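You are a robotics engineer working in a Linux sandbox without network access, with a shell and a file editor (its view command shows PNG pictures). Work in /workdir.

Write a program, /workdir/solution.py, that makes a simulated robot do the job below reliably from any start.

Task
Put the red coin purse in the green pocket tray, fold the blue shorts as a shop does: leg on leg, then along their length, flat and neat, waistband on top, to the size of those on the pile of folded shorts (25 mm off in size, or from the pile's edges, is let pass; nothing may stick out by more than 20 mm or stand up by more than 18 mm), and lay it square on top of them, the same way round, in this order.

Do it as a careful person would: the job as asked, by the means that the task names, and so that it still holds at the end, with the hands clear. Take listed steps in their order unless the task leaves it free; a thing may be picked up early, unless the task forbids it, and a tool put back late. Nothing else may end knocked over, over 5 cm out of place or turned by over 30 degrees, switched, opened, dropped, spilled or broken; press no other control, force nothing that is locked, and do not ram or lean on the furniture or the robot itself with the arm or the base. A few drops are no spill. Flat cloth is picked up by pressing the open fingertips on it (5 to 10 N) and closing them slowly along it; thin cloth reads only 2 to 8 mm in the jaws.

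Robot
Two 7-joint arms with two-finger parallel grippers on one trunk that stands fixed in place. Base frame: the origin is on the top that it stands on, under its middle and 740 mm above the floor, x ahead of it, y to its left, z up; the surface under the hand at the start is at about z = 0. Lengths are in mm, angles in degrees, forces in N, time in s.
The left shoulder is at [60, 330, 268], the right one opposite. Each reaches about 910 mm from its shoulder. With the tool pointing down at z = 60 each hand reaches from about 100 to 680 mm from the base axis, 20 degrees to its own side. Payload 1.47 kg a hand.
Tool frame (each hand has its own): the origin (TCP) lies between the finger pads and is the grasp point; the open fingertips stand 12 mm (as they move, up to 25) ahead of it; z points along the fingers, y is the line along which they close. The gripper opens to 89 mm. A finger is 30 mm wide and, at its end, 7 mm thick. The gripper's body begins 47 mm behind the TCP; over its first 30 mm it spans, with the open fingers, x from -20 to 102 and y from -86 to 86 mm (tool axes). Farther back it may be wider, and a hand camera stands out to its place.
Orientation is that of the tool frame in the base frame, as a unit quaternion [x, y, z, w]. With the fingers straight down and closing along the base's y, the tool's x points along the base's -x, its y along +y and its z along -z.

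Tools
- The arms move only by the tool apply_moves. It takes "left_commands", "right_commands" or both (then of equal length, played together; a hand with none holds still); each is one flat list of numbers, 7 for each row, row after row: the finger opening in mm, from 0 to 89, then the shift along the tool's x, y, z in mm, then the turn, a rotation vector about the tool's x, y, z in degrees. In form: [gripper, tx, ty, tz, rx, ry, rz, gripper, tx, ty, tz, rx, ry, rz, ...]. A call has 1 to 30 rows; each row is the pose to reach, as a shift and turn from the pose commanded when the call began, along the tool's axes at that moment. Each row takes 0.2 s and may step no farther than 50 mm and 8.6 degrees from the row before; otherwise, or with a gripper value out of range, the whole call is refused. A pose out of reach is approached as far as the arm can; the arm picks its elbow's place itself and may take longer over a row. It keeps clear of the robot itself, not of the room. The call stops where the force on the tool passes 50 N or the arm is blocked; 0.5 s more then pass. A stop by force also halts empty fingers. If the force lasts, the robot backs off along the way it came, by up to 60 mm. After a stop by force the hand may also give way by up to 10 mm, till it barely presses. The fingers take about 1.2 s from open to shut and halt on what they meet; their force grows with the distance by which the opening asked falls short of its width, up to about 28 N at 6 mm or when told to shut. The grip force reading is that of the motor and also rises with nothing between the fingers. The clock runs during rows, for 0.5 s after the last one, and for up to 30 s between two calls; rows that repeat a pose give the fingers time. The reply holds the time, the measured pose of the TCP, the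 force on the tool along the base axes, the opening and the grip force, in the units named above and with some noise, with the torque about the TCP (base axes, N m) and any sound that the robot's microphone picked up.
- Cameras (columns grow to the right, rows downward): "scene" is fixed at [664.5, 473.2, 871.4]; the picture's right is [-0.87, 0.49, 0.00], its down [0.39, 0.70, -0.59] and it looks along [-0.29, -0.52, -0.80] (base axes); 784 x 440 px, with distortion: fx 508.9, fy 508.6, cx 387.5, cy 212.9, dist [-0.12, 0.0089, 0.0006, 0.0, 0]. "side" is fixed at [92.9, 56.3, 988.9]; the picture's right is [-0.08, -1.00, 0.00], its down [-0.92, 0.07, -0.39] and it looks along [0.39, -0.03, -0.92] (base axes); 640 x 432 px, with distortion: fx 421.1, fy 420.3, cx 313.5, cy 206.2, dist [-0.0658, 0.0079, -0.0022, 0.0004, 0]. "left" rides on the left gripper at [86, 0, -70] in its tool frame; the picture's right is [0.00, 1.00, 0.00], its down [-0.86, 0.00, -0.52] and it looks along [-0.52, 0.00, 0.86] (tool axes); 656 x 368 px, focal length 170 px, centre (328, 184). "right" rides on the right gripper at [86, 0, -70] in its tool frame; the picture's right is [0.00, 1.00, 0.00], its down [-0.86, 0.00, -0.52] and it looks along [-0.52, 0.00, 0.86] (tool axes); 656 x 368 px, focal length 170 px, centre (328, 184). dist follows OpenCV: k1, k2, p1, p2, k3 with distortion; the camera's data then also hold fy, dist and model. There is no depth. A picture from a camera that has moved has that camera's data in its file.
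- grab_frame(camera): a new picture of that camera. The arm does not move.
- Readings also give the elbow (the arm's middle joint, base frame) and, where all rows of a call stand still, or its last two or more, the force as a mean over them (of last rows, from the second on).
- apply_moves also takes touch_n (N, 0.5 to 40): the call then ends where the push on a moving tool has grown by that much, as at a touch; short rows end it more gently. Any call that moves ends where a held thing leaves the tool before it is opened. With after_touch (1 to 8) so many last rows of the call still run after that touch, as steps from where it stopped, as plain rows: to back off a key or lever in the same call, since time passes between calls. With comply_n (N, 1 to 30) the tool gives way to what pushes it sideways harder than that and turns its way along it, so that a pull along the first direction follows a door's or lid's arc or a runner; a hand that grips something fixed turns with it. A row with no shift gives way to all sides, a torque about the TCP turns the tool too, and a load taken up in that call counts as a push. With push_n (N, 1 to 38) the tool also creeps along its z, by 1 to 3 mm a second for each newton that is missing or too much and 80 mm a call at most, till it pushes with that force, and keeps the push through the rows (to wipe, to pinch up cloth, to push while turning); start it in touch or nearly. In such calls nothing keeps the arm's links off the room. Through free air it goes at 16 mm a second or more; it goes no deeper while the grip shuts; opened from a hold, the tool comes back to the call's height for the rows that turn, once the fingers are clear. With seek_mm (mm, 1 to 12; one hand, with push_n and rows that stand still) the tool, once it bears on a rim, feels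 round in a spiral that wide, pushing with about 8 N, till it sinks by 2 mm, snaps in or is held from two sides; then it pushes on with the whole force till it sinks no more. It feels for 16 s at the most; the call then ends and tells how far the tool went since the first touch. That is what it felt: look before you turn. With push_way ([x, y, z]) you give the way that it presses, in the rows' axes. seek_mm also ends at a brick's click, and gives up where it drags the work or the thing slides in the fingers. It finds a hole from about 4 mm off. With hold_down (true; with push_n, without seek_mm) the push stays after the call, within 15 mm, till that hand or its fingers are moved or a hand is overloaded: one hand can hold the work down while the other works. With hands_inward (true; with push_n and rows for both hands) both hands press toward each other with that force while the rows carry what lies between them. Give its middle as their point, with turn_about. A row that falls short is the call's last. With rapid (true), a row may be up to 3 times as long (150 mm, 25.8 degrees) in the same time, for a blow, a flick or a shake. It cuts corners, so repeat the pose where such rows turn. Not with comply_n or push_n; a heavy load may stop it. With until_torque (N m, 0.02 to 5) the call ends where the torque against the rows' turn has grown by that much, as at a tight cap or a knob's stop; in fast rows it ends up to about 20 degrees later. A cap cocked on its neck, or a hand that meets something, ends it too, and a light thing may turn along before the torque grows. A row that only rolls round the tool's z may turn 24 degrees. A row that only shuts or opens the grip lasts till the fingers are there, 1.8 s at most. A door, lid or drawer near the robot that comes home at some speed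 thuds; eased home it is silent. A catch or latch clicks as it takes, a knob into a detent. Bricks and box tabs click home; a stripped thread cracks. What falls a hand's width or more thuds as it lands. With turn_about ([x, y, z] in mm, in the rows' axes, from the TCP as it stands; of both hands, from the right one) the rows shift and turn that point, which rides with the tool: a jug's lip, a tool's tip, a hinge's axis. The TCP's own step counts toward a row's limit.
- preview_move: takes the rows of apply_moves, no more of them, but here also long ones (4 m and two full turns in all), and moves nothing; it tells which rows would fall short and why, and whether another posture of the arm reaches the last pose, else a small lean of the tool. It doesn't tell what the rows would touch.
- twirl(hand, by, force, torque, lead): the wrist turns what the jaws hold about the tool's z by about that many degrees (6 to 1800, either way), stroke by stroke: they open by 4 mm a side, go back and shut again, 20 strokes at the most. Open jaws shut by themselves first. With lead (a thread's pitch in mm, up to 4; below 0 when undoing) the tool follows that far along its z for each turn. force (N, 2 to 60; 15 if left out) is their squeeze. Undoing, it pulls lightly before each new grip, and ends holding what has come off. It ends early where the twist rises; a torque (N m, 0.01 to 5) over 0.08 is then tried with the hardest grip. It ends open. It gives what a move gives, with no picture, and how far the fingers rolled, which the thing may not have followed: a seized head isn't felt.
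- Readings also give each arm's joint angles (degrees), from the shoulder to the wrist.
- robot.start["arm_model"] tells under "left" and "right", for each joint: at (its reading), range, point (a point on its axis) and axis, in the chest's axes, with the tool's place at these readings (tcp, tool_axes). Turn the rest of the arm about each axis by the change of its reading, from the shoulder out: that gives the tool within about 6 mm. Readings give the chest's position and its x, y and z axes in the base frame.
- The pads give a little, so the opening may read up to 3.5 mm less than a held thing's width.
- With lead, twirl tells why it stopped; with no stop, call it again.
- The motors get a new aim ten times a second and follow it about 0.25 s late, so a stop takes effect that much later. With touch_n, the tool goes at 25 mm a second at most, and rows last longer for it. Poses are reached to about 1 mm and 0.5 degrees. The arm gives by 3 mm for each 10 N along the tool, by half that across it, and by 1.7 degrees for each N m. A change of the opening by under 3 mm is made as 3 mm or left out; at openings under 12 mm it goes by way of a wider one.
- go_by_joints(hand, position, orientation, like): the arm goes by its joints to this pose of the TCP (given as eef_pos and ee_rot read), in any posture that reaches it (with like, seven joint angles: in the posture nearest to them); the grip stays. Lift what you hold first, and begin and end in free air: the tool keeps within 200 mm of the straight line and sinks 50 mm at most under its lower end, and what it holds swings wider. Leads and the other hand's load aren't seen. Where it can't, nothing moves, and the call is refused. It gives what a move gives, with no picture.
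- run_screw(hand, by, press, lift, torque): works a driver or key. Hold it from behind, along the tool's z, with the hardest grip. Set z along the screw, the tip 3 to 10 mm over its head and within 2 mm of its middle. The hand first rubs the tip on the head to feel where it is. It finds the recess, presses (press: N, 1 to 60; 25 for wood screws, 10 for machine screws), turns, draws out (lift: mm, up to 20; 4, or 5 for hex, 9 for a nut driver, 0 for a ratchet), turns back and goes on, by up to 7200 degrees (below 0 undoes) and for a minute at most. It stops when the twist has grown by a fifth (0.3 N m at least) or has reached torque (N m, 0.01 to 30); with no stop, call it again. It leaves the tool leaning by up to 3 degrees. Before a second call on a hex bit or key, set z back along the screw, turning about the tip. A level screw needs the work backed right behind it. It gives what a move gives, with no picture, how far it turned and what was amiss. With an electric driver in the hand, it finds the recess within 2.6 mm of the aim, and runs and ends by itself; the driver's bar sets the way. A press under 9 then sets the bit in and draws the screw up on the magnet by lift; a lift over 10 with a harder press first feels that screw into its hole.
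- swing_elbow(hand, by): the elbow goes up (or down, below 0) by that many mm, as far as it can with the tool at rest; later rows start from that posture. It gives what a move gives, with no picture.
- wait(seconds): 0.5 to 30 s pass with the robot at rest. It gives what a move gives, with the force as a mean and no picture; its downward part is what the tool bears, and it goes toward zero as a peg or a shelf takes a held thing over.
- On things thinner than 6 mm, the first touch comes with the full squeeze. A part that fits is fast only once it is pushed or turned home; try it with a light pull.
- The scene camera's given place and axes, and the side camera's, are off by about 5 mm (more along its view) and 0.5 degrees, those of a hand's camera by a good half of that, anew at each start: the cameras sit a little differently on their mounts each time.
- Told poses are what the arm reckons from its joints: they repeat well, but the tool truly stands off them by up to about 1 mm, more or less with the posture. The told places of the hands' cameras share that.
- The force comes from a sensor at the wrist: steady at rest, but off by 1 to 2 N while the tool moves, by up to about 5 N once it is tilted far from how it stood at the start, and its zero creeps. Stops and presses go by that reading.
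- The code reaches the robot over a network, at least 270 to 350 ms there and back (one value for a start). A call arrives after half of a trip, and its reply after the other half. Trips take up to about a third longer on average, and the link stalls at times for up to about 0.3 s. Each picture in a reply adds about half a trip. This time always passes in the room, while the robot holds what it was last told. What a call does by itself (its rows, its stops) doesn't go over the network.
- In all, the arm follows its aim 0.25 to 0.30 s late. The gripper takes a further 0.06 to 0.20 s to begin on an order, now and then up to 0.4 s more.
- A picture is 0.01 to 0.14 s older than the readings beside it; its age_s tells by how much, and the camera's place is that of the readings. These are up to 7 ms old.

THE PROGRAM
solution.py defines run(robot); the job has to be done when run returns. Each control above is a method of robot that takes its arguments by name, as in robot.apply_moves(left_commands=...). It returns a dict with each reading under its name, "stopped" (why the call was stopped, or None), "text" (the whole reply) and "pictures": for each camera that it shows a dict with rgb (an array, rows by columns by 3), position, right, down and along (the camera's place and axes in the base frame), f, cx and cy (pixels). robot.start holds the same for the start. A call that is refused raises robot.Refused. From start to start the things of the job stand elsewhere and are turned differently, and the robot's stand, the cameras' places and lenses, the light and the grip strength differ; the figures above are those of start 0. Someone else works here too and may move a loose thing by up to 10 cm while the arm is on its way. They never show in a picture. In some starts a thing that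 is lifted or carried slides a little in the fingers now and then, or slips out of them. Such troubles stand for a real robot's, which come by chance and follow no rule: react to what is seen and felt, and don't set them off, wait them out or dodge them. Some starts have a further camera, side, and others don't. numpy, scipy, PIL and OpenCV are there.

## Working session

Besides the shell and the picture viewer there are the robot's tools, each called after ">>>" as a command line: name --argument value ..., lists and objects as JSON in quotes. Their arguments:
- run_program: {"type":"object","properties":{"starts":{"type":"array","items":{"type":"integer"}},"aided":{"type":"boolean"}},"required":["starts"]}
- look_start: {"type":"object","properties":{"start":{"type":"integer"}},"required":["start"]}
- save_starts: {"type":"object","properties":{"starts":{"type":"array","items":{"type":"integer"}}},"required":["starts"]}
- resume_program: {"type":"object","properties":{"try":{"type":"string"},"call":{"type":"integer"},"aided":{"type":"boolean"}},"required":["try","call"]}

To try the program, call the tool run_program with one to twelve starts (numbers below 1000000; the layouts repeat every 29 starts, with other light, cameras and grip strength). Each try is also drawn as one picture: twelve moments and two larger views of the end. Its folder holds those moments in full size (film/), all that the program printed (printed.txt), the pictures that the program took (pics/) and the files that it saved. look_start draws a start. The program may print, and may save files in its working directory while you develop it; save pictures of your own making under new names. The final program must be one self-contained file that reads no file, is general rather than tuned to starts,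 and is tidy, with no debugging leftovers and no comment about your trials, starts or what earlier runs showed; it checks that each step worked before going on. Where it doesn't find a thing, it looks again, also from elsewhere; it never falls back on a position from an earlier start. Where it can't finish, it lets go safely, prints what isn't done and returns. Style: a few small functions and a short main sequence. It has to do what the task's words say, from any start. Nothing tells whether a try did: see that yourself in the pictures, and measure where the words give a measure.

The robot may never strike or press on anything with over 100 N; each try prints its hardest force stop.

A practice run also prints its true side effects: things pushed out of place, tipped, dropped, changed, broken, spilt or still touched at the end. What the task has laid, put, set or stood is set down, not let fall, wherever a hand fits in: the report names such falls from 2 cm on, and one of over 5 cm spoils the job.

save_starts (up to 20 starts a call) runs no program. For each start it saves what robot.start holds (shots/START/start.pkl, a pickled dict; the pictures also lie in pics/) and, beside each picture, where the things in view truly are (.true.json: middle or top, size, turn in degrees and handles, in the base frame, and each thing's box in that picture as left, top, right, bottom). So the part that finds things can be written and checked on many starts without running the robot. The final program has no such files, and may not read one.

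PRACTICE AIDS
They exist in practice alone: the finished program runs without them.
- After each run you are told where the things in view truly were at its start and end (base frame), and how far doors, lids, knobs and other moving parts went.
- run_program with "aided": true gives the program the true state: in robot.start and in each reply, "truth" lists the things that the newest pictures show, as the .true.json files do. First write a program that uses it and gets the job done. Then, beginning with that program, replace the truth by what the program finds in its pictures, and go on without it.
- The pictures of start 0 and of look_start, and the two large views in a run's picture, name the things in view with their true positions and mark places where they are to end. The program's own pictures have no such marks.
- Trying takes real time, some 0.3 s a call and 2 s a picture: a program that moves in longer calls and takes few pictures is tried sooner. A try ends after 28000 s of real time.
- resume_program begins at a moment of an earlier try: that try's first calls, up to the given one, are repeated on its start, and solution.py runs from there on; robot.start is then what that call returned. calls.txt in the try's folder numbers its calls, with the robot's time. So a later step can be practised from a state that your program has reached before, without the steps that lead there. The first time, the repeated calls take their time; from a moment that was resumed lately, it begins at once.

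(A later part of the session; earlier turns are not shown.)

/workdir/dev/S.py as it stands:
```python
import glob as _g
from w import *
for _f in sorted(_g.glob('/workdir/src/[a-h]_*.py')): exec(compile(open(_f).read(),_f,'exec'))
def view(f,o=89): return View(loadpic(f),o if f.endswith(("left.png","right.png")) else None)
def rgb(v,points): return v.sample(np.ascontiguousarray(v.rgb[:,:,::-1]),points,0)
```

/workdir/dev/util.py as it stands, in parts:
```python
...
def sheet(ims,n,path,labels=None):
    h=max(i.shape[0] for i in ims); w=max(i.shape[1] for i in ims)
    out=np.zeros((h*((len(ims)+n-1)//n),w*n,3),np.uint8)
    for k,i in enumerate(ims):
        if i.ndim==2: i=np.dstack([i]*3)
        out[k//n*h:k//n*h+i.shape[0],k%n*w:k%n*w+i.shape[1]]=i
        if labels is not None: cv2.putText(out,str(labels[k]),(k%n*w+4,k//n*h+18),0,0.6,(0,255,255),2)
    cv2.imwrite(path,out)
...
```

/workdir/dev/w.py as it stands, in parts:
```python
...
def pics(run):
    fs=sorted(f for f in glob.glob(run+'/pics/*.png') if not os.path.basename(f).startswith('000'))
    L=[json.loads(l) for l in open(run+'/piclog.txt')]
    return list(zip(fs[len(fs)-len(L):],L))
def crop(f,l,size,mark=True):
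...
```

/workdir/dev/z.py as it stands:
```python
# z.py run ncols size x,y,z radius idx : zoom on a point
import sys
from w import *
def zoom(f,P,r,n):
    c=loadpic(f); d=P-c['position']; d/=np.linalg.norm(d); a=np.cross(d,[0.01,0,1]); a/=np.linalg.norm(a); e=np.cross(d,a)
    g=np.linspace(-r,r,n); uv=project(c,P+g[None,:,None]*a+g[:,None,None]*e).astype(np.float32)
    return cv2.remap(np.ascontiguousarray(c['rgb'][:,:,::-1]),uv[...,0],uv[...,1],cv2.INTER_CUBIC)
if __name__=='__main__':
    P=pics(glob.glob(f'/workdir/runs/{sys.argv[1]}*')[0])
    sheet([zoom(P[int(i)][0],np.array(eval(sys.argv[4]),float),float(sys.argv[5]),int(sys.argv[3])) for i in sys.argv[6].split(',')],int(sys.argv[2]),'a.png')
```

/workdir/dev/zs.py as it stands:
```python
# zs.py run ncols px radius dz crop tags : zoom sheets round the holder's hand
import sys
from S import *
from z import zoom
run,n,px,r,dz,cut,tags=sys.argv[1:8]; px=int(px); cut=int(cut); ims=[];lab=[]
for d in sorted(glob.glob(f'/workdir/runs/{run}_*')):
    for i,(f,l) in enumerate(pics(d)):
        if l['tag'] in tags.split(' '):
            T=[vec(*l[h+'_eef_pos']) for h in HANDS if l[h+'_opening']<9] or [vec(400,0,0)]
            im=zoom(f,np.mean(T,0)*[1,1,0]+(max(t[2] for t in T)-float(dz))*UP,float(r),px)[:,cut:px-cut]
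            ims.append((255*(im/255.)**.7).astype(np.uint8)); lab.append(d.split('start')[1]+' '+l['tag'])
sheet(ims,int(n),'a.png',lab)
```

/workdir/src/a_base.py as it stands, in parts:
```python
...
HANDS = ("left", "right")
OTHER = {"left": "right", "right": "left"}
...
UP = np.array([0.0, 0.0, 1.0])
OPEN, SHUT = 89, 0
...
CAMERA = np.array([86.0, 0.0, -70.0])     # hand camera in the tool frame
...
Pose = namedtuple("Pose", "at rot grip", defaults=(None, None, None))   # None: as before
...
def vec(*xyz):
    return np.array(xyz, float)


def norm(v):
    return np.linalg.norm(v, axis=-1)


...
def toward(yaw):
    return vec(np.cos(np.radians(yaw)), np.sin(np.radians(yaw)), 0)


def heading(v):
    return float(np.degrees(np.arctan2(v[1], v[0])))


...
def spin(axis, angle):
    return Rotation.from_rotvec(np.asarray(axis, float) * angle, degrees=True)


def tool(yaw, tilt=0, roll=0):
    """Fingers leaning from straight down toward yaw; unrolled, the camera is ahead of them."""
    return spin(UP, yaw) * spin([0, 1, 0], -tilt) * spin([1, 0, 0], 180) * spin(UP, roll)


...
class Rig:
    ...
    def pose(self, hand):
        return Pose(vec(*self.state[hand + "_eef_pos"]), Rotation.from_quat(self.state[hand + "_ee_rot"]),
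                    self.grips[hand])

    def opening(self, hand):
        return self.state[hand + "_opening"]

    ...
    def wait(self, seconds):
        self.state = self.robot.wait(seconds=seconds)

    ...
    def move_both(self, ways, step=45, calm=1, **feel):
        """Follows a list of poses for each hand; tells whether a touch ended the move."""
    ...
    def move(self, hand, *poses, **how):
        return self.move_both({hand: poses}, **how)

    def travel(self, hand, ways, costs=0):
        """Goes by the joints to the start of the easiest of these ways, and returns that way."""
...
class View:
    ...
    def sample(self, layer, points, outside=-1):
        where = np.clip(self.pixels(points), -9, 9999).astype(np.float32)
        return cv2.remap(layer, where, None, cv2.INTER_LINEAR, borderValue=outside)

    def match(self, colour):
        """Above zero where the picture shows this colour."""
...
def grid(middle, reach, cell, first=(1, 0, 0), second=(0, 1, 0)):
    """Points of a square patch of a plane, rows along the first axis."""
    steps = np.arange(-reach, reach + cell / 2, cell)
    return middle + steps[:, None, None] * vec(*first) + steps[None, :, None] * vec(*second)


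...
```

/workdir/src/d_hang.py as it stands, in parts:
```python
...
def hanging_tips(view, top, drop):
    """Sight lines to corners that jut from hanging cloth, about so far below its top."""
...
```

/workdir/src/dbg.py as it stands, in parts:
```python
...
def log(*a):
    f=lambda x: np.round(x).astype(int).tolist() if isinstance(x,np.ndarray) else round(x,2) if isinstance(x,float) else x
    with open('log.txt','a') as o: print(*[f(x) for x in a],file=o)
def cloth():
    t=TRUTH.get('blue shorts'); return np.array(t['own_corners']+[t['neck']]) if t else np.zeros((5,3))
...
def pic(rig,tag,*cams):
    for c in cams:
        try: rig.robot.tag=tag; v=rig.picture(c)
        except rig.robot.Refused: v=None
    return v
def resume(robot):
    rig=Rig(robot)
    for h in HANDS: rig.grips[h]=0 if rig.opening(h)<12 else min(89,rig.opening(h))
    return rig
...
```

>>> run_program --starts '[3,12,27,0,1,16]' --aided true

```text
start 3: the program ran to its end; ended at 91 s after 50 calls; force stops 0; side effects: din shorts is still touched; picture: runs/030_start3/film.png
truly, at the start (base frame, mm): red coin purse middle [383.0, -444.0, 10.0], turned 132.0 degrees; din dish top [454.0, -200.0, 4.0], turned 131.0 degrees; blue shorts middle [416.0, -709.0, 34.0], its own corners (two of the hem, then the upper outer ends) [[444.0, -746.0, 1.0], [520.0, -640.0, 1.0], [440.0, -575.0, 5.0], [325.0, -671.0, 2.0]], the middle of its top edge [448.0, -638.0, 1.0], 18% lying open; green pocket tray middle [454.0, -200.0, 11.0], turned 131.0 degrees; folded beige shorts middle [655.0, -358.0, 30.0], turned 43.0 degrees; folded grey shorts middle [677.0, -365.0, 14.0], turned 41.0 degrees; linen board middle [660.0, -357.0, 3.0], turned 42.0 degrees
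truly, at the end (base frame, mm): red coin purse middle [383.0, -444.0, 10.0], turned 132.0 degrees; din dish top [454.0, -200.0, 4.0], turned 131.0 degrees; blue shorts middle [524.0, -3.0, 414.0], its own corners (two of the hem, then the upper outer ends) [[493.0, -63.0, 280.0], [590.0, -64.0, 88.0], [394.0, 12.0, 414.0], [509.0, 10.0, 727.0]], the middle of its top edge [445.0, -21.0, 542.0], 12% lying open

start 12: the program ran to its end; ended at 104 s after 47 calls; force stops 0; side effects: din shorts is still touched; picture: runs/030_start12/film.png
truly, at the start (base frame, mm): red coin purse middle [381.0, -217.0, 10.0], turned 143.0 degrees; din dish top [463.0, -66.0, 4.0], turned 125.0 degrees; blue shorts middle [375.0, -540.0, 34.0], its own corners (two of the hem, then the upper outer ends) [[389.0, -584.0, 1.0], [496.0, -511.0, 1.0], [442.0, -422.0, 5.0], [302.0, -475.0, 2.0]], the middle of its top edge [429.0, -484.0, 1.0], 18% lying open; green pocket tray middle [463.0, -66.0, 11.0], turned 125.0 degrees; folded beige shorts middle [666.0, -202.0, 30.0], turned 48.0 degrees; folded grey shorts middle [688.0, -206.0, 14.0], turned 46.0 degrees; linen board middle [670.0, -201.0, 3.0], turned 47.0 degrees
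truly, at the end (base frame, mm): red coin purse middle [310.0, -95.0, 10.0], turned 80.0 degrees; din dish top [463.0, -65.0, 4.0], turned 125.0 degrees; blue shorts middle [518.0, 10.0, 377.0], its own corners (two of the hem, then the upper outer ends) [[488.0, 25.0, 101.0], [558.0, 32.0, 119.0], [465.0, 63.0, 539.0], [450.0, 21.0, 488.0]], the middle of its top edge [492.0, 12.0, 642.0], 10% lying open

start 27: the program ran to its end; ended at 89 s after 51 calls; force stops 0; side effects: din shorts is still touched; picture: runs/030_start27/film.png
truly, at the start (base frame, mm): red coin purse middle [279.0, -361.0, 10.0], turned 72.0 degrees; din dish top [468.0, -261.0, 4.0], turned 103.0 degrees; blue shorts middle [97.0, -579.0, 34.0], its own corners (two of the hem, then the upper outer ends) [[80.0, -623.0, 1.0], [210.0, -631.0, 1.0], [223.0, -528.0, 5.0], [80.0, -483.0, 2.0]], the middle of its top edge [174.0, -569.0, 1.0], 18% lying open; green pocket tray middle [468.0, -261.0, 11.0], turned 103.0 degrees; folded beige shorts middle [502.0, -516.0, 30.0], turned -1.0 degrees
truly, at the end (base frame, mm): red coin purse middle [279.0, -361.0, 10.0], turned 72.0 degrees; din dish top [468.0, -261.0, 4.0], turned 103.0 degrees; blue shorts middle [508.0, 6.0, 402.0], its own corners (two of the hem, then the upper outer ends) [[434.0, -36.0, 272.0], [562.0, 88.0, 77.0], [485.0, 107.0, 389.0], [491.0, 23.0, 710.0]], the middle of its top edge [459.0, 71.0, 521.0], 12% lying open

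start 0: the program ran to its end; ended at 90 s after 50 calls; force stops 0; side effects: din shorts is still touched; picture: runs/030_start0/film.png
truly, at the start (base frame, mm): red coin purse middle [443.0, -11.0, 10.0], turned 171.0 degrees; din dish top [364.0, 203.0, 4.0], turned 165.0 degrees; blue shorts middle [676.0, -215.0, 34.0], its own corners (two of the hem, then the upper outer ends) [[723.0, -214.0, 1.0], [683.0, -90.0, 1.0], [582.0, -116.0, 5.0], [592.0, -266.0, 2.0]], the middle of its top edge [638.0, -146.0, 1.0], 18% lying open; green pocket tray middle [364.0, 203.0, 11.0], turned 165.0 degrees; folded beige shorts middle [619.0, 225.0, 30.0], turned 91.0 degrees; folded grey shorts middle [638.0, 239.0, 14.0], turned 88.0 degrees; linen board middle [621.0, 229.0, 3.0], turned 90.0 degrees
truly, at the end (base frame, mm): red coin purse middle [443.0, -11.0, 10.0], turned 171.0 degrees; din dish top [364.0, 203.0, 4.0], turned 165.0 degrees; blue shorts middle [474.0, 16.0, 418.0], its own corners (two of the hem, then the upper outer ends) [[380.0, 3.0, 292.0], [557.0, 44.0, 90.0], [538.0, 91.0, 396.0], [477.0, 24.0, 735.0]], the middle of its top edge [495.0, 79.0, 544.0], 12% lying open; green pocket tray middle [364.0, 203.0, 11.0], turned 165.0 degrees; folded beige shorts middle [619.0, 225.0, 30.0], turned 91.0 degrees

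start 1: the program ran to its end; ended at 116 s after 57 calls; force stops 0; side effects: din shorts is still touched; picture: runs/030_start1/film.png
truly, at the start (base frame, mm): red coin purse middle [208.0, -128.0, 10.0], turned 142.0 degrees; din dish top [370.0, 121.0, 4.0], turned 149.0 degrees; blue shorts middle [295.0, -381.0, 34.0], its own corners (two of the hem, then the upper outer ends) [[320.0, -421.0, 1.0], [405.0, -323.0, 1.0], [331.0, -250.0, 6.0], [208.0, -336.0, 2.0]], the middle of its top edge [334.0, -313.0, 1.0], 18% lying open; folded beige shorts middle [517.0, -83.0, 30.0], turned 44.0 degrees; folded grey shorts middle [539.0, -88.0, 14.0], turned 41.0 degrees; linen board middle [522.0, -82.0, 3.0], turned 43.0 degrees; green pocket tray middle [370.0, 121.0, 11.0], turned 149.0 degrees
truly, at the end (base frame, mm): red coin purse middle [153.0, -122.0, 10.0], turned 145.0 degrees; blue shorts middle [511.0, 23.0, 381.0], its own corners (two of the hem, then the upper outer ends) [[518.0, 65.0, 109.0], [577.0, 39.0, 133.0], [434.0, 73.0, 542.0], [464.0, -39.0, 513.0]], the middle of its top edge [485.0, 32.0, 641.0], 12% lying open; green pocket tray middle [333.0, 92.0, 11.0], turned 152.0 degrees

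start 16: the program ran to its end; ended at 121 s after 56 calls; force stops 0; side effects: din shorts is still touched; picture: runs/030_start16/film.png
truly, at the start (base frame, mm): red coin purse middle [479.0, 297.0, 10.0], turned -145.0 degrees; din dish top [238.0, 429.0, 4.0], turned -135.0 degrees; blue shorts middle [772.0, 303.0, 34.0], its own corners (two of the hem, then the upper outer ends) [[809.0, 332.0, 1.0], [702.0, 406.0, 1.0], [638.0, 324.0, 5.0], [737.0, 212.0, 2.0]], the middle of its top edge [701.0, 334.0, 1.0], 18% lying open; folded beige shorts middle [422.0, 592.0, 30.0], turned 139.0 degrees; folded grey shorts middle [425.0, 613.0, 14.0], turned 136.0 degrees; linen board middle [420.0, 596.0, 3.0], turned 137.0 degrees; green pocket tray middle [238.0, 429.0, 11.0], turned -135.0 degrees
truly, at the end (base frame, mm): red coin purse middle [479.0, 297.0, 10.0], turned -145.0 degrees; din dish top [238.0, 429.0, 4.0], turned -135.0 degrees; blue shorts middle [521.0, 12.0, 378.0], its own corners (two of the hem, then the upper outer ends) [[604.0, -24.0, 125.0], [497.0, 14.0, 109.0], [436.0, -2.0, 500.0], [457.0, 71.0, 539.0]], the middle of its top edge [488.0, 30.0, 634.0], 11% lying open
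```

```bash
cd /workdir/dev; cat > g.sh <<'E'
#!/bin/bash
# g.sh run pattern
for d in /workdir/runs/$1_*; do echo "== ${d##*start}"; grep -h -E "${2:-XXX}|Trouble:|Error|REFUSED|PRINT" $d/log.txt | sed -E 's/ \[[0-9]+s t=[0-9]+\]//; s/, /,/g' | cut -c1-${3:-200}; done
E
chmod +x g.sh; ./g.sh 030 "^[A-Z0-9]{3,} "; python3 w.py 030 8 187x260 all shut,two,look,on >/dev/null; python3 - <<'E'
from w import *
ims=[];lab=[]
for d in sorted(glob.glob('/workdir/runs/030_*')):
    P=pics(d); k=[i for i,(f,l) in enumerate(P) if l['tag'] in('shut','two','on') or (l['tag']=='look' and i>5)]
    for i in k: ims.append(crop(*P[i],(270,187))); lab.append(d.split('start')[1]+':'+str(i))
sheet(ims,8,'a.png',lab)
E
```

```text
== 0
SENSE 1.0
CRASH Traceback (most recent call last):
<run_path>.Trouble: the waistband's free end was not seen
== 1
SENSE 1.0
W2TOOL [-11,-3,3] -43.83 3.1
BAND [183,-20,0] 383.23 -1.99 [[199,145,19],[172,-181,10],[180,5,2]]
REL [52,-78,-171] [[-20,73,-526],[43,87,-502],[-93,32,-92],[-6,-44,-122],[-28,27,6]] 5.9
== 12
SENSE 1.0
W2TOOL [-8,-1,3] -24.89 3.6
BAND [186,11,0] 365.3 7.1 [[199,165,20],[207,-166,2],[185,27,2]]
REL [-76,19,-112] [[-22,24,-533],[30,71,-515],[-64,42,-95],[-52,-1,-146],[-12,16,8]] 5.2
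== 16
SENSE 1.0
W2TOOL [-21,-12,17] 50.42 3.5
BAND [194,7,0] 378.12 3.61 [[213,-172,5],[195,171,8],[190,-24,3]]
REL [-99,16,-125] [[100,49,-509],[-9,21,-525],[-50,-29,-135],[-75,43,-95],[-26,27,0]] 5.1
== 27
#6 pick_corner REFUSED it found no way there; nothing moved right [72,-489,148] [-47,-50,19,175,-23,81,132]
SENSE 1.0
CRASH Traceback (most recent call last):
<run_path>.Trouble: the waistband's free end was not seen
== 3
SENSE 1.0
CRASH Traceback (most recent call last):
<run_path>.Trouble: the waistband's free end was not seen
```

View /workdir/dev/a.png

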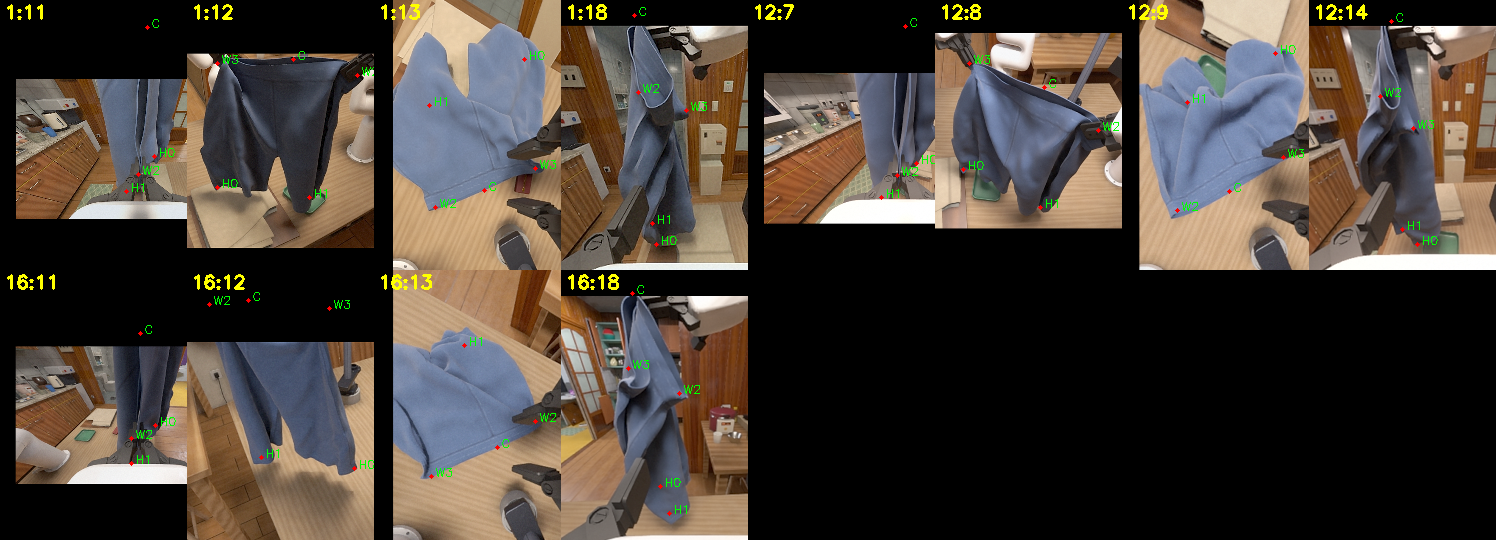

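```bash
cd /workdir/dev; cat > ft.py <<'E'
import sys
from S import *
from z import zoom
def show(d,idx,drop,ims,lab,px=300,cut=56):
    P=pics(d)
    for i in idx:
        f,l=P[i]; h=OTHER[l['cam']]; T=vec(*l[h+'_eef_pos']); v=view(f)
        g=grid(T-(drop-40)*UP,px*0.75,1.5,-UP,toward(heading(T-v.at)-90)); im=(255*(rgb(v,g)/255.)**.7).astype(np.uint8)
        m=(v.sample(v.match('blue'),g)>0)&(v.sample(v.sight,g)>.5)
        cv2.drawContours(im,cv2.findContours(m.astype(np.uint8),0,1)[0],-1,(0,255,0),1)
        for p,w in hanging_tips(v,T,drop):
            k=np.unravel_index(norm(g-p-w).argmin(),g.shape[:2]); cv2.circle(im,(int(k[1]),int(k[0])),5,(0,0,255),1)
        ims.append(im[:,cut:-cut]); lab.append(d.split('start')[1]+':'+str(i))
if __name__=='__main__':
    ims=[];lab=[]
    for a in sys.argv[2:]:
        s,k,drop=map(int,a.split(','))
        d=glob.glob(f'/workdir/runs/{sys.argv[1]}_start{s}')[0]; K=[i for i,(f,l) in enumerate(pics(d)) if l['tag']=='find_tip']
        show(d,K[4*k:][:4],drop,ims,lab)
    sheet(ims,8,'a.png',lab)
E
python3 ft.py 030 3,0,330 0,0,330 27,0,330 1,-1,170 12,-1,170 16,-1,170; for s in 0 27; do grep -E "pinch|pick_corner|hang" ../runs/030_start$s/log.txt | cut -c1-150|tail -6; done
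```

```text
#8 [15s t=17] pinch R(592 -268 42) o=36.1 F(-0 -0 0) q(-32 31 28 121 59 35 -128) 
#9 [23s t=19] pinch R(592 -268 31) o=36.1 F(-0 -0 2) q(-32 33 28 120 59 34 -130) stopped in row 4 (right hand): the force on the tool changed by as mu
#10 [57s t=26] pinch R(596 -266 30) o=2.8 F(-1 -2 10) q(-31 34 28 120 59 34 -130) 
#11 [65s t=27] pick_corner R(591 -266 143) o=2.8 F(-0 0 -1) q(-32 17 28 122 54 46 -116) 
#13 [109s t=38] hang R(489 -10 727) o=2.8 F(-1 0 -3) q(-34 -26 40 90 79 54 66) 
#14 [114s t=39] hang R(491 -10 730) o=2.8 F(-0 0 -2) q(-34 -26 41 90 78 53 68) 
#9 [19s t=16] pinch R(69 -487 42) o=35.6 F(0 0 0) q(-107 -23 5 174 20 52 18) 
#10 [27s t=18] pinch R(68 -488 31) o=35.6 F(-1 0 3) q(-106 -19 5 174 21 48 17) stopped in row 4 (right hand): the force on the tool changed by as much
#11 [42s t=21] pinch R(69 -490 31) o=7.1 F(1 -1 9) q(-106 -19 5 173 21 48 17) 
#12 [50s t=22] pick_corner R(68 -486 146) o=3.1 F(-0 -0 -1) q(-109 -43 3 166 14 80 24) 
#14 [95s t=33] hang R(460 -60 711) o=3.1 F(-1 -0 -2) q(-92 -63 29 101 125 109 80) 
#15 [102s t=35] hang R(490 -10 730) o=3.1 F(-1 -0 -2) q(-94 -62 35 93 132 100 78) 
```

View /workdir/dev/a.png

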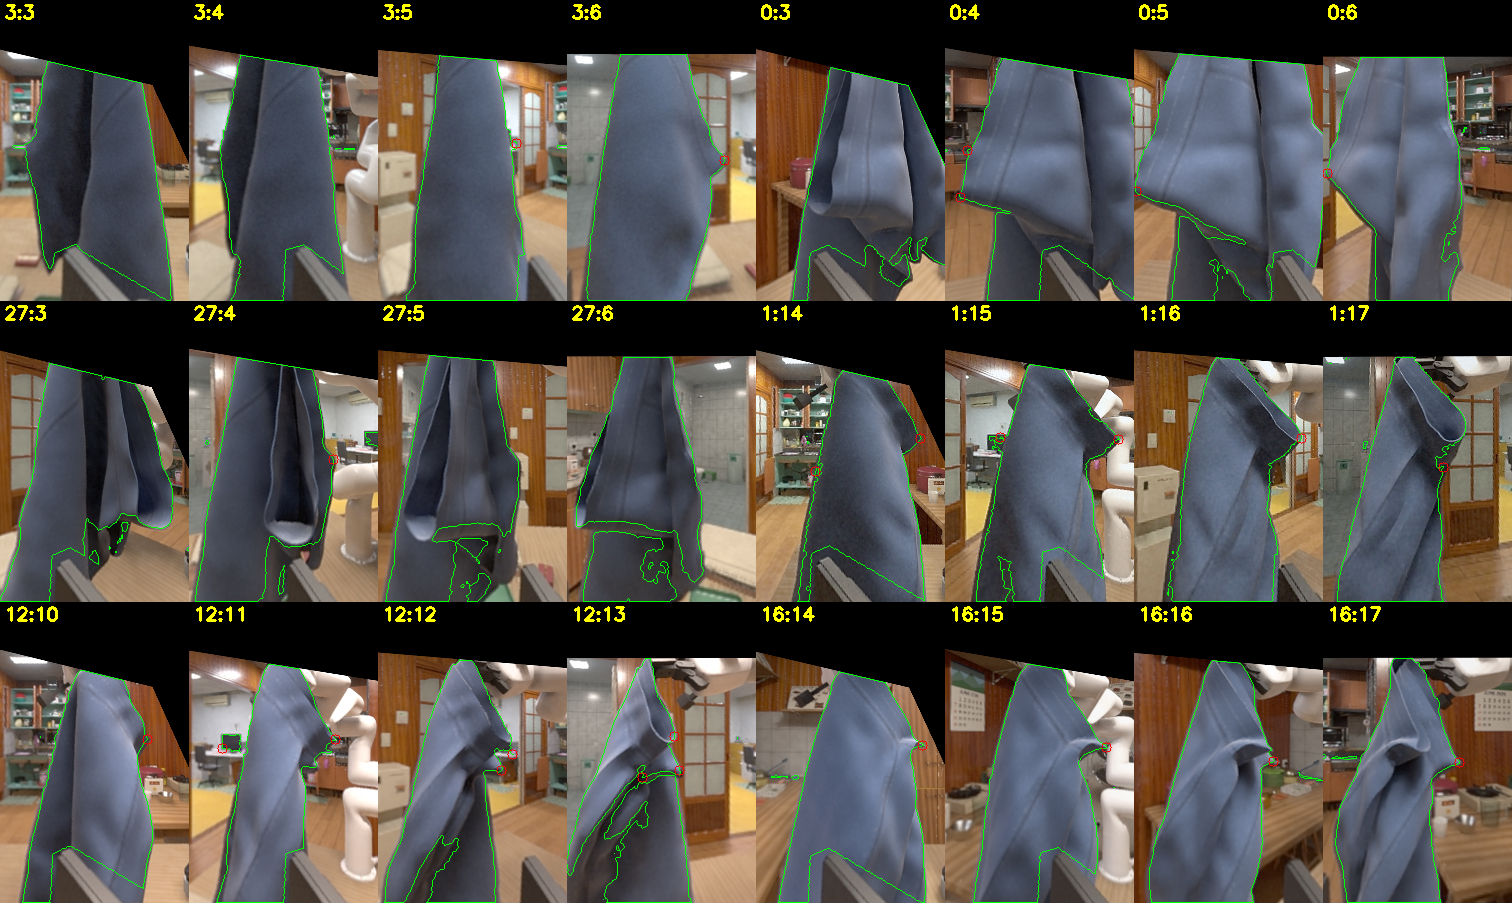

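```bash
cd /workdir/src; grep -E "pinch" ../runs/030_start{1,12,16}/log.txt | cut -c1-100 | awk 'NR%6==0'; cat > x2.py <<'E'
def run(robot):
    rig=resume(robot); d=-45; R=spin(UP,-d)
    def eye(H): r=tool(d,85); return Pose(H-260*toward(d)-30*UP-r.apply(CAMERA),r)
    S=[(vec(330,20,260),tool(d,0)),(vec(370,-20,360),tool(d,0)),(vec(400,-70,470),tool(d+90,10,90)),(vec(370,-110,610),tool(d+90,30,90)),(vec(370,-110,610),spin(toward(d+90),35)*tool(d+90,30,90))]
    for i,(H,r) in enumerate(S):
        rig.move('right',Pose(H,r),calm=7)
        if i==0: rig.travel('left',[[eye(H+vec(40,0,60))]])
        else: rig.move('left',eye(H))
        pic(rig,'on','left'); pic(rig,'s','scene'); log('REL',R.apply(cloth()-H))
E
./mk x2.py
```

```text
../runs/030_start1/log.txt:#45 [346s t=95] pinch R(201 -19 28) o=8.4 F(0 0 7) q(48 1 18 156 -1 22 69
../runs/030_start12/log.txt:#35 [288s t=83] pinch R(203 15 28) o=6.4 F(-1 1 7) q(52 6 15 149 -4 24 6
../runs/030_start16/log.txt:#44 [343s t=100] pinch R(211 10 28) o=7.0 F(0 -0 6) q(50 6 16 150 -4 24 
```

>>> resume_program --try "runs/030_start1" --call 45 --aided true

```text
start 1: the program ran to its end; ended at 99 s after 1 calls; force stops 0; side effects: din shorts is still touched; picture: runs/031_start1/film.png
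truly, at the start (base frame, mm): red coin purse middle [208.0, -128.0, 10.0], turned 142.0 degrees; din dish top [370.0, 121.0, 4.0], turned 149.0 degrees; blue shorts middle [295.0, -381.0, 34.0], its own corners (two of the hem, then the upper outer ends) [[320.0, -421.0, 1.0], [405.0, -323.0, 1.0], [331.0, -250.0, 6.0], [208.0, -336.0, 2.0]], the middle of its top edge [334.0, -313.0, 1.0], 18% lying open; folded beige shorts middle [517.0, -83.0, 30.0], turned 44.0 degrees; folded grey shorts middle [539.0, -88.0, 14.0], turned 41.0 degrees; linen board middle [522.0, -82.0, 3.0], turned 43.0 degrees; green pocket tray middle [370.0, 121.0, 11.0], turned 149.0 degrees
truly, at the end (base frame, mm): red coin purse middle [153.0, -122.0, 10.0], turned 145.0 degrees; din dish top [369.0, 121.0, 4.0], turned 150.0 degrees; blue shorts middle [402.0, -39.0, 82.0], its own corners (two of the hem, then the upper outer ends) [[493.0, -312.0, 9.0], [449.0, 38.0, 33.0], [300.0, 37.0, 92.0], [288.0, 31.0, 87.0]], the middle of its top edge [313.0, 37.0, 224.0], 39% lying open; green pocket tray middle [369.0, 121.0, 11.0], turned 150.0 degrees; folded beige shorts middle [517.0, -83.0, 30.0], turned 44.0 degrees; folded grey shorts middle [539.0, -88.0, 14.0], turned 41.0 degrees; linen board middle [522.0, -82.0, 3.0], turned 43.0 degrees
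```

>>> resume_program --try "runs/030_start12" --call 35 --aided true

```text
start 12: the program ran to its end; ended at 86 s after 1 calls; force stops 0; side effects: din shorts is still touched; picture: runs/032_start12/film.png
truly, at the start (base frame, mm): red coin purse middle [381.0, -217.0, 10.0], turned 143.0 degrees; din dish top [463.0, -66.0, 4.0], turned 125.0 degrees; blue shorts middle [375.0, -540.0, 34.0], its own corners (two of the hem, then the upper outer ends) [[389.0, -584.0, 1.0], [496.0, -511.0, 1.0], [442.0, -422.0, 5.0], [302.0, -475.0, 2.0]], the middle of its top edge [429.0, -484.0, 1.0], 18% lying open; green pocket tray middle [463.0, -66.0, 11.0], turned 125.0 degrees; folded beige shorts middle [666.0, -202.0, 30.0], turned 48.0 degrees; folded grey shorts middle [688.0, -206.0, 14.0], turned 46.0 degrees; linen board middle [670.0, -201.0, 3.0], turned 47.0 degrees
truly, at the end (base frame, mm): red coin purse middle [381.0, -217.0, 10.0], turned 143.0 degrees; din dish top [463.0, -65.0, 4.0], turned 125.0 degrees; blue shorts middle [389.0, -40.0, 72.0], its own corners (two of the hem, then the upper outer ends) [[469.0, -285.0, 30.0], [457.0, 28.0, 2.0], [298.0, 21.0, 112.0], [276.0, 25.0, 83.0]], the middle of its top edge [320.0, 33.0, 239.0], 35% lying open; green pocket tray middle [463.0, -65.0, 11.0], turned 125.0 degrees
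```

```bash
cd /workdir/dev; ./g.sh "03[12]" "^[A-Z0-9]{3,} "; python3 zs.py "03[12]" 10 330 230 150 90 "on s"
```

```text
== 1
CRASH Traceback (most recent call last):
<run_path>.Trouble: the left arm found no way
== 12
CRASH Traceback (most recent call last):
<run_path>.Trouble: the left arm found no wayTraceback (most recent call last):
  File "/workdir/dev/zs.py", line 7, in <module>
    for i,(f,l) in enumerate(pics(d)):
                             ~~~~^^^
  File "/workdir/dev/w.py", line 7, in pics
    L=[json.loads(l) for l in open(run+'/piclog.txt')]
                              ~~~~^^^^^^^^^^^^^^^^^^^
FileNotFoundError: [Errno 2] No such file or directory: '/workdir/runs/031_start1/piclog.txt'
```

View /workdir/dev/a.png

```text
The path /workdir/dev/a.png does not exist. Please provide a valid path.
```

```bash
cd /workdir/src; cat > x2.py <<'E'
def held(C,A,droop,pl,pr,w=166,g=None):
    v=toward(A+90); b=spin(toward(A),-droop).apply(v)
    Rr=spin(v,-pr)*tool(A-90,-min(90-droop,62)); Rl=spin(b,-pl)*tool(A-90,max(droop-10,0))
    return {'right':Pose(C,Rr),'left':Pose(C+w*b,Rl)}
def way(rig,*E,**k): rig.move_both({h:[e[h] for e in E] for h in HANDS},**k)
def run(robot):
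    rig=resume(robot); d=-65; R=spin(UP,-d); H=vec(400,20,330); f=toward(d)
    def see(*c): pic(rig,'s',*c); log('REL',R.apply(cloth()-rig.pose('right').at),rig.opening('left'))
    rig.move('right',Pose(H,tool(d,0)),calm=4)
    r=tool(d,80)
    rig.travel('left',[[Pose(H-170*f-150*UP,r),Pose(H-30*f-150*UP,r)]]); see('left','scene')
    rig.move('left',Pose(H-100*f-125*UP,r,OPEN),Pose(H-25*f-125*UP)); see('left')
    rig.move('left',Pose(grip=20),Pose(H-25*f-172*UP),step=15); see('left')
    rig.move('left',Pose(grip=SHUT)); p=rig.pose('left'); log('WTOOL',p.rot.inv().apply(cloth()[2:]-p.at))
    R=spin(UP,45)
    way(rig,held(vec(440,-60,560),25,60,0,0),held(vec(430,-130,610),-45,40,20,20),calm=6); see('scene')
    way(rig,held(vec(430,-130,600),-45,20,45,45),calm=6); see('scene','side')
E
./mk x2.py
```

```text
(no output)
```

>>> resume_program --try "runs/030_start12" --call 35 --aided true

```text
start 12: the program ran to its end; ended at 87 s after 2 calls; force stops 0; side effects: din shorts is still touched; picture: runs/033_start12/film.png
truly, at the start (base frame, mm): red coin purse middle [381.0, -217.0, 10.0], turned 143.0 degrees; din dish top [463.0, -66.0, 4.0], turned 125.0 degrees; blue shorts middle [375.0, -540.0, 34.0], its own corners (two of the hem, then the upper outer ends) [[389.0, -584.0, 1.0], [496.0, -511.0, 1.0], [442.0, -422.0, 5.0], [302.0, -475.0, 2.0]], the middle of its top edge [429.0, -484.0, 1.0], 18% lying open; green pocket tray middle [463.0, -66.0, 11.0], turned 125.0 degrees; folded beige shorts middle [666.0, -202.0, 30.0], turned 48.0 degrees; folded grey shorts middle [688.0, -206.0, 14.0], turned 46.0 degrees; linen board middle [670.0, -201.0, 3.0], turned 47.0 degrees
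truly, at the end (base frame, mm): din dish top [463.0, -65.0, 4.0], turned 125.0 degrees; blue shorts middle [422.0, -41.0, 111.0], its own corners (two of the hem, then the upper outer ends) [[451.0, -281.0, 42.0], [457.0, 28.0, 2.0], [376.0, 34.0, 180.0], [351.0, 50.0, 156.0]], the middle of its top edge [395.0, 35.0, 309.0], 25% lying open; green pocket tray middle [463.0, -65.0, 11.0], turned 125.0 degrees
```

>>> resume_program --try "runs/030_start1" --call 45 --aided true

```text
start 1: the program ran to its end; ended at 99 s after 2 calls; force stops 0; side effects: din shorts is still touched; picture: runs/034_start1/film.png
truly, at the start (base frame, mm): red coin purse middle [208.0, -128.0, 10.0], turned 142.0 degrees; din dish top [370.0, 121.0, 4.0], turned 149.0 degrees; blue shorts middle [295.0, -381.0, 34.0], its own corners (two of the hem, then the upper outer ends) [[320.0, -421.0, 1.0], [405.0, -323.0, 1.0], [331.0, -250.0, 6.0], [208.0, -336.0, 2.0]], the middle of its top edge [334.0, -313.0, 1.0], 18% lying open; folded beige shorts middle [517.0, -83.0, 30.0], turned 44.0 degrees; folded grey shorts middle [539.0, -88.0, 14.0], turned 41.0 degrees; linen board middle [522.0, -82.0, 3.0], turned 43.0 degrees; green pocket tray middle [370.0, 121.0, 11.0], turned 149.0 degrees
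truly, at the end (base frame, mm): red coin purse middle [153.0, -122.0, 10.0], turned 145.0 degrees; din dish top [369.0, 121.0, 4.0], turned 150.0 degrees; blue shorts middle [436.0, -38.0, 119.0], its own corners (two of the hem, then the upper outer ends) [[480.0, -312.0, 9.0], [449.0, 38.0, 33.0], [381.0, 45.0, 159.0], [366.0, 56.0, 161.0]], the middle of its top edge [392.0, 43.0, 295.0], 29% lying open; folded beige shorts middle [517.0, -83.0, 30.0], turned 44.0 degrees; green pocket tray middle [369.0, 121.0, 11.0], turned 150.0 degrees; folded grey shorts middle [539.0, -88.0, 14.0], turned 41.0 degrees; linen board middle [522.0, -82.0, 3.0], turned 43.0 degrees
```

```bash
cd /workdir/dev; ./g.sh "03[34]" "^[A-Z0-9]{3,} | way "; python3 w.py "03[34]" 7 215x330 all s
```

```text
== 12
#2 run REFUSED it found no way there; nothing moved left [328,174,180] [-12,-28,-4,179,93,75,-151]
CRASH Traceback (most recent call last):
<run_path>.Trouble: the left arm found no way
== 1
#2 run REFUSED it found no way there; nothing moved left [328,174,180] [-12,-28,-4,179,93,75,-151]
CRASH Traceback (most recent call last):
<run_path>.Trouble: the left arm found no wayTraceback (most recent call last):
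  File "/workdir/dev/w.py", line 29, in <module>
    P=pics(run); k=sys.argv[5]
  File "/workdir/dev/w.py", line 7, in pics
    L=[json.loads(l) for l in open(run+'/piclog.txt')]
                              ~~~~^^^^^^^^^^^^^^^^^^^
FileNotFoundError: [Errno 2] No such file or directory: '/workdir/runs/033_start12/piclog.txt'
```

View /workdir/dev/a.png

```text
The path /workdir/dev/a.png does not exist. Please provide a valid path.
```

```bash
cd /workdir/src; sed -i 's/d=-65; R=spin(UP,-d); H=vec(400,20,330)/d=-80; R=spin(UP,-d); H=vec(420,10,330)/; s/H-170\*f/H-140*f/; s/held(vec(440,-60,560),25,/held(vec(440,-60,560),10,/' x2.py; ./mk x2.py
```

```text
(no output)
```

>>> resume_program --try "runs/030_start12" --call 35 --aided true

```text
start 12: the program ran to its end; ended at 112 s after 14 calls; force stops 0; side effects: din shorts is still touched; picture: runs/035_start12/film.png
truly, at the start (base frame, mm): red coin purse middle [381.0, -217.0, 10.0], turned 143.0 degrees; din dish top [463.0, -66.0, 4.0], turned 125.0 degrees; blue shorts middle [375.0, -540.0, 34.0], its own corners (two of the hem, then the upper outer ends) [[389.0, -584.0, 1.0], [496.0, -511.0, 1.0], [442.0, -422.0, 5.0], [302.0, -475.0, 2.0]], the middle of its top edge [429.0, -484.0, 1.0], 18% lying open; green pocket tray middle [463.0, -66.0, 11.0], turned 125.0 degrees; folded beige shorts middle [666.0, -202.0, 30.0], turned 48.0 degrees; folded grey shorts middle [688.0, -206.0, 14.0], turned 46.0 degrees; linen board middle [670.0, -201.0, 3.0], turned 47.0 degrees
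truly, at the end (base frame, mm): red coin purse middle [387.0, -196.0, 10.0], turned 127.0 degrees; blue shorts middle [489.0, -104.0, 349.0], its own corners (two of the hem, then the upper outer ends) [[532.0, -33.0, 82.0], [538.0, -128.0, 83.0], [533.0, -38.0, 545.0], [546.0, -6.0, 547.0]], the middle of its top edge [443.0, -111.0, 607.0], 10% lying open
```

>>> resume_program --try "runs/030_start1" --call 45 --aided true

```text
start 1: the program ran to its end; ended at 122 s after 14 calls; force stops 0; side effects: din shorts is still touched; picture: runs/036_start1/film.png
truly, at the start (base frame, mm): red coin purse middle [208.0, -128.0, 10.0], turned 142.0 degrees; din dish top [370.0, 121.0, 4.0], turned 149.0 degrees; blue shorts middle [295.0, -381.0, 34.0], its own corners (two of the hem, then the upper outer ends) [[320.0, -421.0, 1.0], [405.0, -323.0, 1.0], [331.0, -250.0, 6.0], [208.0, -336.0, 2.0]], the middle of its top edge [334.0, -313.0, 1.0], 18% lying open; folded beige shorts middle [517.0, -83.0, 30.0], turned 44.0 degrees; folded grey shorts middle [539.0, -88.0, 14.0], turned 41.0 degrees; linen board middle [522.0, -82.0, 3.0], turned 43.0 degrees; green pocket tray middle [370.0, 121.0, 11.0], turned 149.0 degrees
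truly, at the end (base frame, mm): red coin purse middle [153.0, -122.0, 10.0], turned 145.0 degrees; din dish top [369.0, 121.0, 4.0], turned 150.0 degrees; blue shorts middle [533.0, -58.0, 393.0], its own corners (two of the hem, then the upper outer ends) [[516.0, -48.0, 91.0], [569.0, 23.0, 222.0], [547.0, -25.0, 534.0], [542.0, -11.0, 546.0]], the middle of its top edge [456.0, -100.0, 606.0], 10% lying open
```

```bash
cd /workdir/dev; ./g.sh "03[56]" "^[A-Z0-9]{3,} | way "; python3 w.py "03[56]" 7 215x330 all s
```

```text
== 12
REL [[293,-16,-285],[-12,39,-323],[-20,-24,-145],[-46,-43,-168],[-17,2,-16]] 50.4
REL [[290,-19,-284],[-12,39,-323],[-25,-12,-145],[-43,-32,-173],[-17,2,-16]] 88.4
REL [[290,-18,-283],[-12,39,-322],[-18,8,-150],[-36,5,-179],[-17,2,-16]] 18.5
WTOOL [[18,-2,6],[-13,-2,-7],[150,-2,-17]]
#10 way L(520 -41 503) o=5.6 F(-0 -0 0) q(29 21 -6 54 36 95 -96) R(430 -131 609) o=5.2 F(-0 -0 -3) q(14 -37 8 112 12 53 145) 
REL [[-48,9,-543],[57,-21,-532],[5,109,-101],[-2,143,-107],[1,23,2]] 5.6
#12 way L(539 -20 543) o=5.6 F(-2 -2 -0) q(36 -3 -4 88 16 53 -96) R(430 -129 601) o=5.2 F(1 2 -3) q(18 -46 8 131 8 24 129) 
REL [[6,137,-519],[74,76,-519],[9,137,-56],[-5,169,-54],[-3,21,6]] 5.6
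== 1
REL [[328,8,-315],[-22,33,-292],[-30,-14,-165],[-44,-26,-164],[-22,1,-30]] 50.1
REL [[328,8,-315],[-23,33,-292],[-28,-9,-166],[-43,-21,-165],[-22,1,-30]] 88.8
REL [[328,8,-313],[-23,33,-290],[-14,2,-170],[-33,-1,-170],[-22,1,-29]] 17.1
WTOOL [[-4,-1,11],[-7,1,-7],[134,-1,-20]]
#10 way L(518 -42 503) o=8.7 F(-2 -2 2) q(29 20 -6 56 36 93 -96) R(430 -128 610) o=5.3 F(2 2 -5) q(10 -37 10 111 15 54 144) 
REL [[-47,-21,-528],[4,183,-438],[5,122,-118],[-1,134,-106],[4,40,-5]] 8.7
#12 way L(539 -22 543) o=8.7 F(-4 -4 1) q(37 -2 -5 87 17 54 -96) R(430 -129 600) o=5.6 F(4 5 -3) q(15 -47 10 132 13 24 126) 
REL [[0,117,-509],[-11,203,-378],[9,156,-66],[-4,162,-54],[-2,39,6]] 8.7
```

View /workdir/dev/a.png

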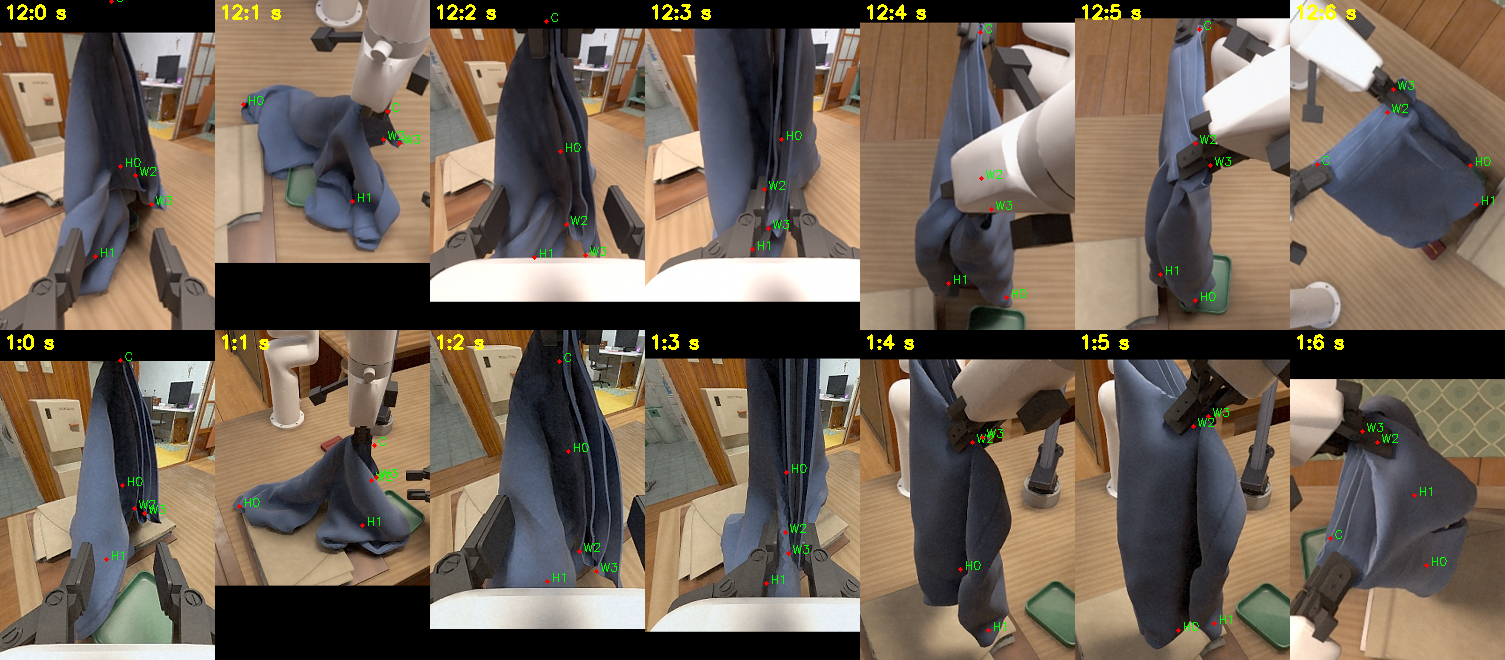

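```bash
cd /workdir/src; cat > x2.py <<'E'
def held(C,A,droop,pl,pr,w=166,tw=0):
    v=toward(A+90); b=spin(toward(A),-droop).apply(v)
    Rr=spin(v,-pr)*tool(A-90,-min(90-droop,62)); Rl=spin(b,-pl)*tool(A-90,max(droop-10,0),tw)
    return {'right':Pose(C,Rr),'left':Pose(C+w*b,Rl)}
def way(rig,*E,**k): rig.move_both({h:[e[h] for e in E] for h in HANDS},**k)
def run(robot):
    rig=resume(robot); R=spin(UP,45); C=vec(430,-130,600); u=toward(-45); v=toward(45)
    def see(t): pic(rig,t,'scene'); log('REL',t,R.apply(cloth()[:2]-rig.pose('right').at),np.array(rig.state['left_ft_force']))
    for a in((10,20,20,166,0),(0,20,20,166,0),(10,0,20,176,0),(10,20,20,172,35),(10,20,20,172,-35),(10,-30,10,172,0),(10,20,20,172,0)):
        way(rig,held(C,-45,*a),calm=6); see(','.join(map(str,a)))
    for n,d in(('v',v),('u',u),('z',UP)):
        way(rig,*[held(C+k*d*(45 if n=='z' else 70),-45,*a) for k in(-1,1,-1,1,-1,1,0,0,0,0,0,0,0,0,0,0)],step=149,rapid=True); see('shake'+n)
    way(rig,*[held(C+k*v*100,-45,*a) for k in(1,1,0,-1,-1,0,1,1,0,-1,-1,0,0,0,0,0,0,0,0,0,0,0,0,0)],step=149,rapid=True); see('swing')
    rig.wait(3); see('rest')
E
./mk x2.py; tail -3 ../runs/035*/calls.txt; cat > ../dev/hv.py <<'E'
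# hv.py run ncols px cut tags/idx : zoom on the hanging cloth, any camera
import sys
from S import *
from z import zoom
run,n,px,cut=sys.argv[1:5]; px=int(px); cut=int(cut); ims=[];lab=[]
for d in sorted(glob.glob(f'/workdir/runs/{run}_*')):
    if not os.path.exists(d+'/piclog.txt'): continue
    for i,(f,l) in enumerate(pics(d)):
        if (len(sys.argv)<6 or l['tag'] in sys.argv[5].split(' ')) and l['truth']:
            im=zoom(f,vec(*l['truth']['centre']),float(sys.argv[6]) if len(sys.argv)>6 else 260,px)[:,cut:px-cut]
            ims.append((255*(im/255.)**.7).astype(np.uint8)); lab.append(d.split('start')[1]+' '+l['tag'][:9])
sheet(ims,int(n),'a.png',lab)
E
```

```text
47 110.7 s apply_moves
48 111.0 s grab_frame
49 111.5 s grab_frame
```

>>> resume_program --try "runs/035_start12" --call 47 --aided true

```text
start 12: the program ran to its end; ended at 115 s after 3 calls; force stops 0; side effects: din shorts is still touched; picture: runs/037_start12/film.png
truly, at the start (base frame, mm): red coin purse middle [381.0, -217.0, 10.0], turned 143.0 degrees; din dish top [463.0, -66.0, 4.0], turned 125.0 degrees; blue shorts middle [375.0, -540.0, 34.0], its own corners (two of the hem, then the upper outer ends) [[389.0, -584.0, 1.0], [496.0, -511.0, 1.0], [442.0, -422.0, 5.0], [302.0, -475.0, 2.0]], the middle of its top edge [429.0, -484.0, 1.0], 18% lying open; green pocket tray middle [463.0, -66.0, 11.0], turned 125.0 degrees; folded beige shorts middle [666.0, -202.0, 30.0], turned 48.0 degrees; folded grey shorts middle [688.0, -206.0, 14.0], turned 46.0 degrees; linen board middle [670.0, -201.0, 3.0], turned 47.0 degrees
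truly, at the end (base frame, mm): din dish top [463.0, -65.0, 4.0], turned 125.0 degrees; blue shorts middle [497.0, -80.0, 351.0], its own corners (two of the hem, then the upper outer ends) [[576.0, 0.0, 96.0], [557.0, -79.0, 87.0], [535.0, -31.0, 562.0], [552.0, -2.0, 571.0]], the middle of its top edge [445.0, -113.0, 607.0], 9% lying open
```

```bash
cd /workdir/dev; ./g.sh "037" "^[A-Z0-9]{3,} "; python3 hv.py 037 12 300 88
```

```text
== 12
REL 10,20,20,166,0 [[11,192,-504],[53,125,-513]] [-3,-3,0]
CRASH Traceback (most recent call last):
<run_path>.Trouble: a hand could not reach its place
```

View /workdir/dev/a.png

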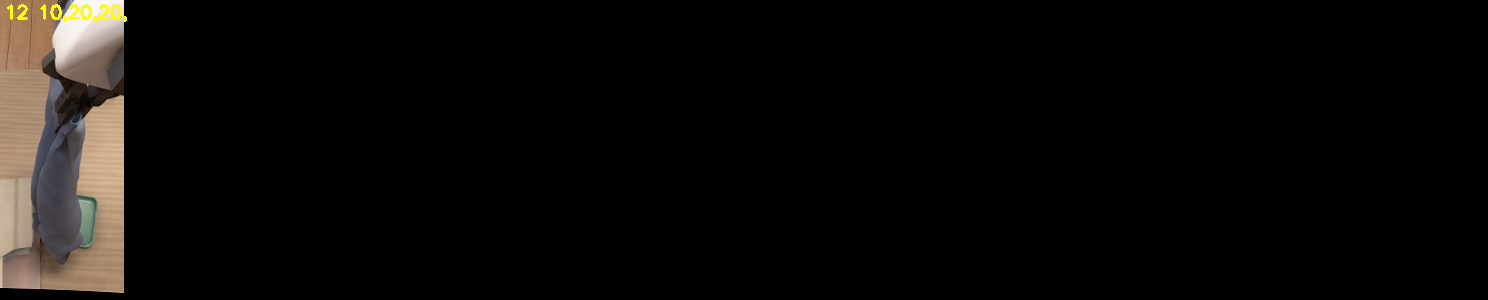

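```bash
cd /workdir/src; sed -i 's/R=spin(UP,45); C=vec(430,-130,600); u=toward(-45); v=toward(45)/R=spin(UP,0); C=vec(290,0,580); u=toward(0); v=toward(90)/; s/,-45,\*a/,0,*a/g; s/(10,-30,10,172,0)/(10,-12,10,172,0)/' x2.py; ./mk x2.py
```

```text
(no output)
```

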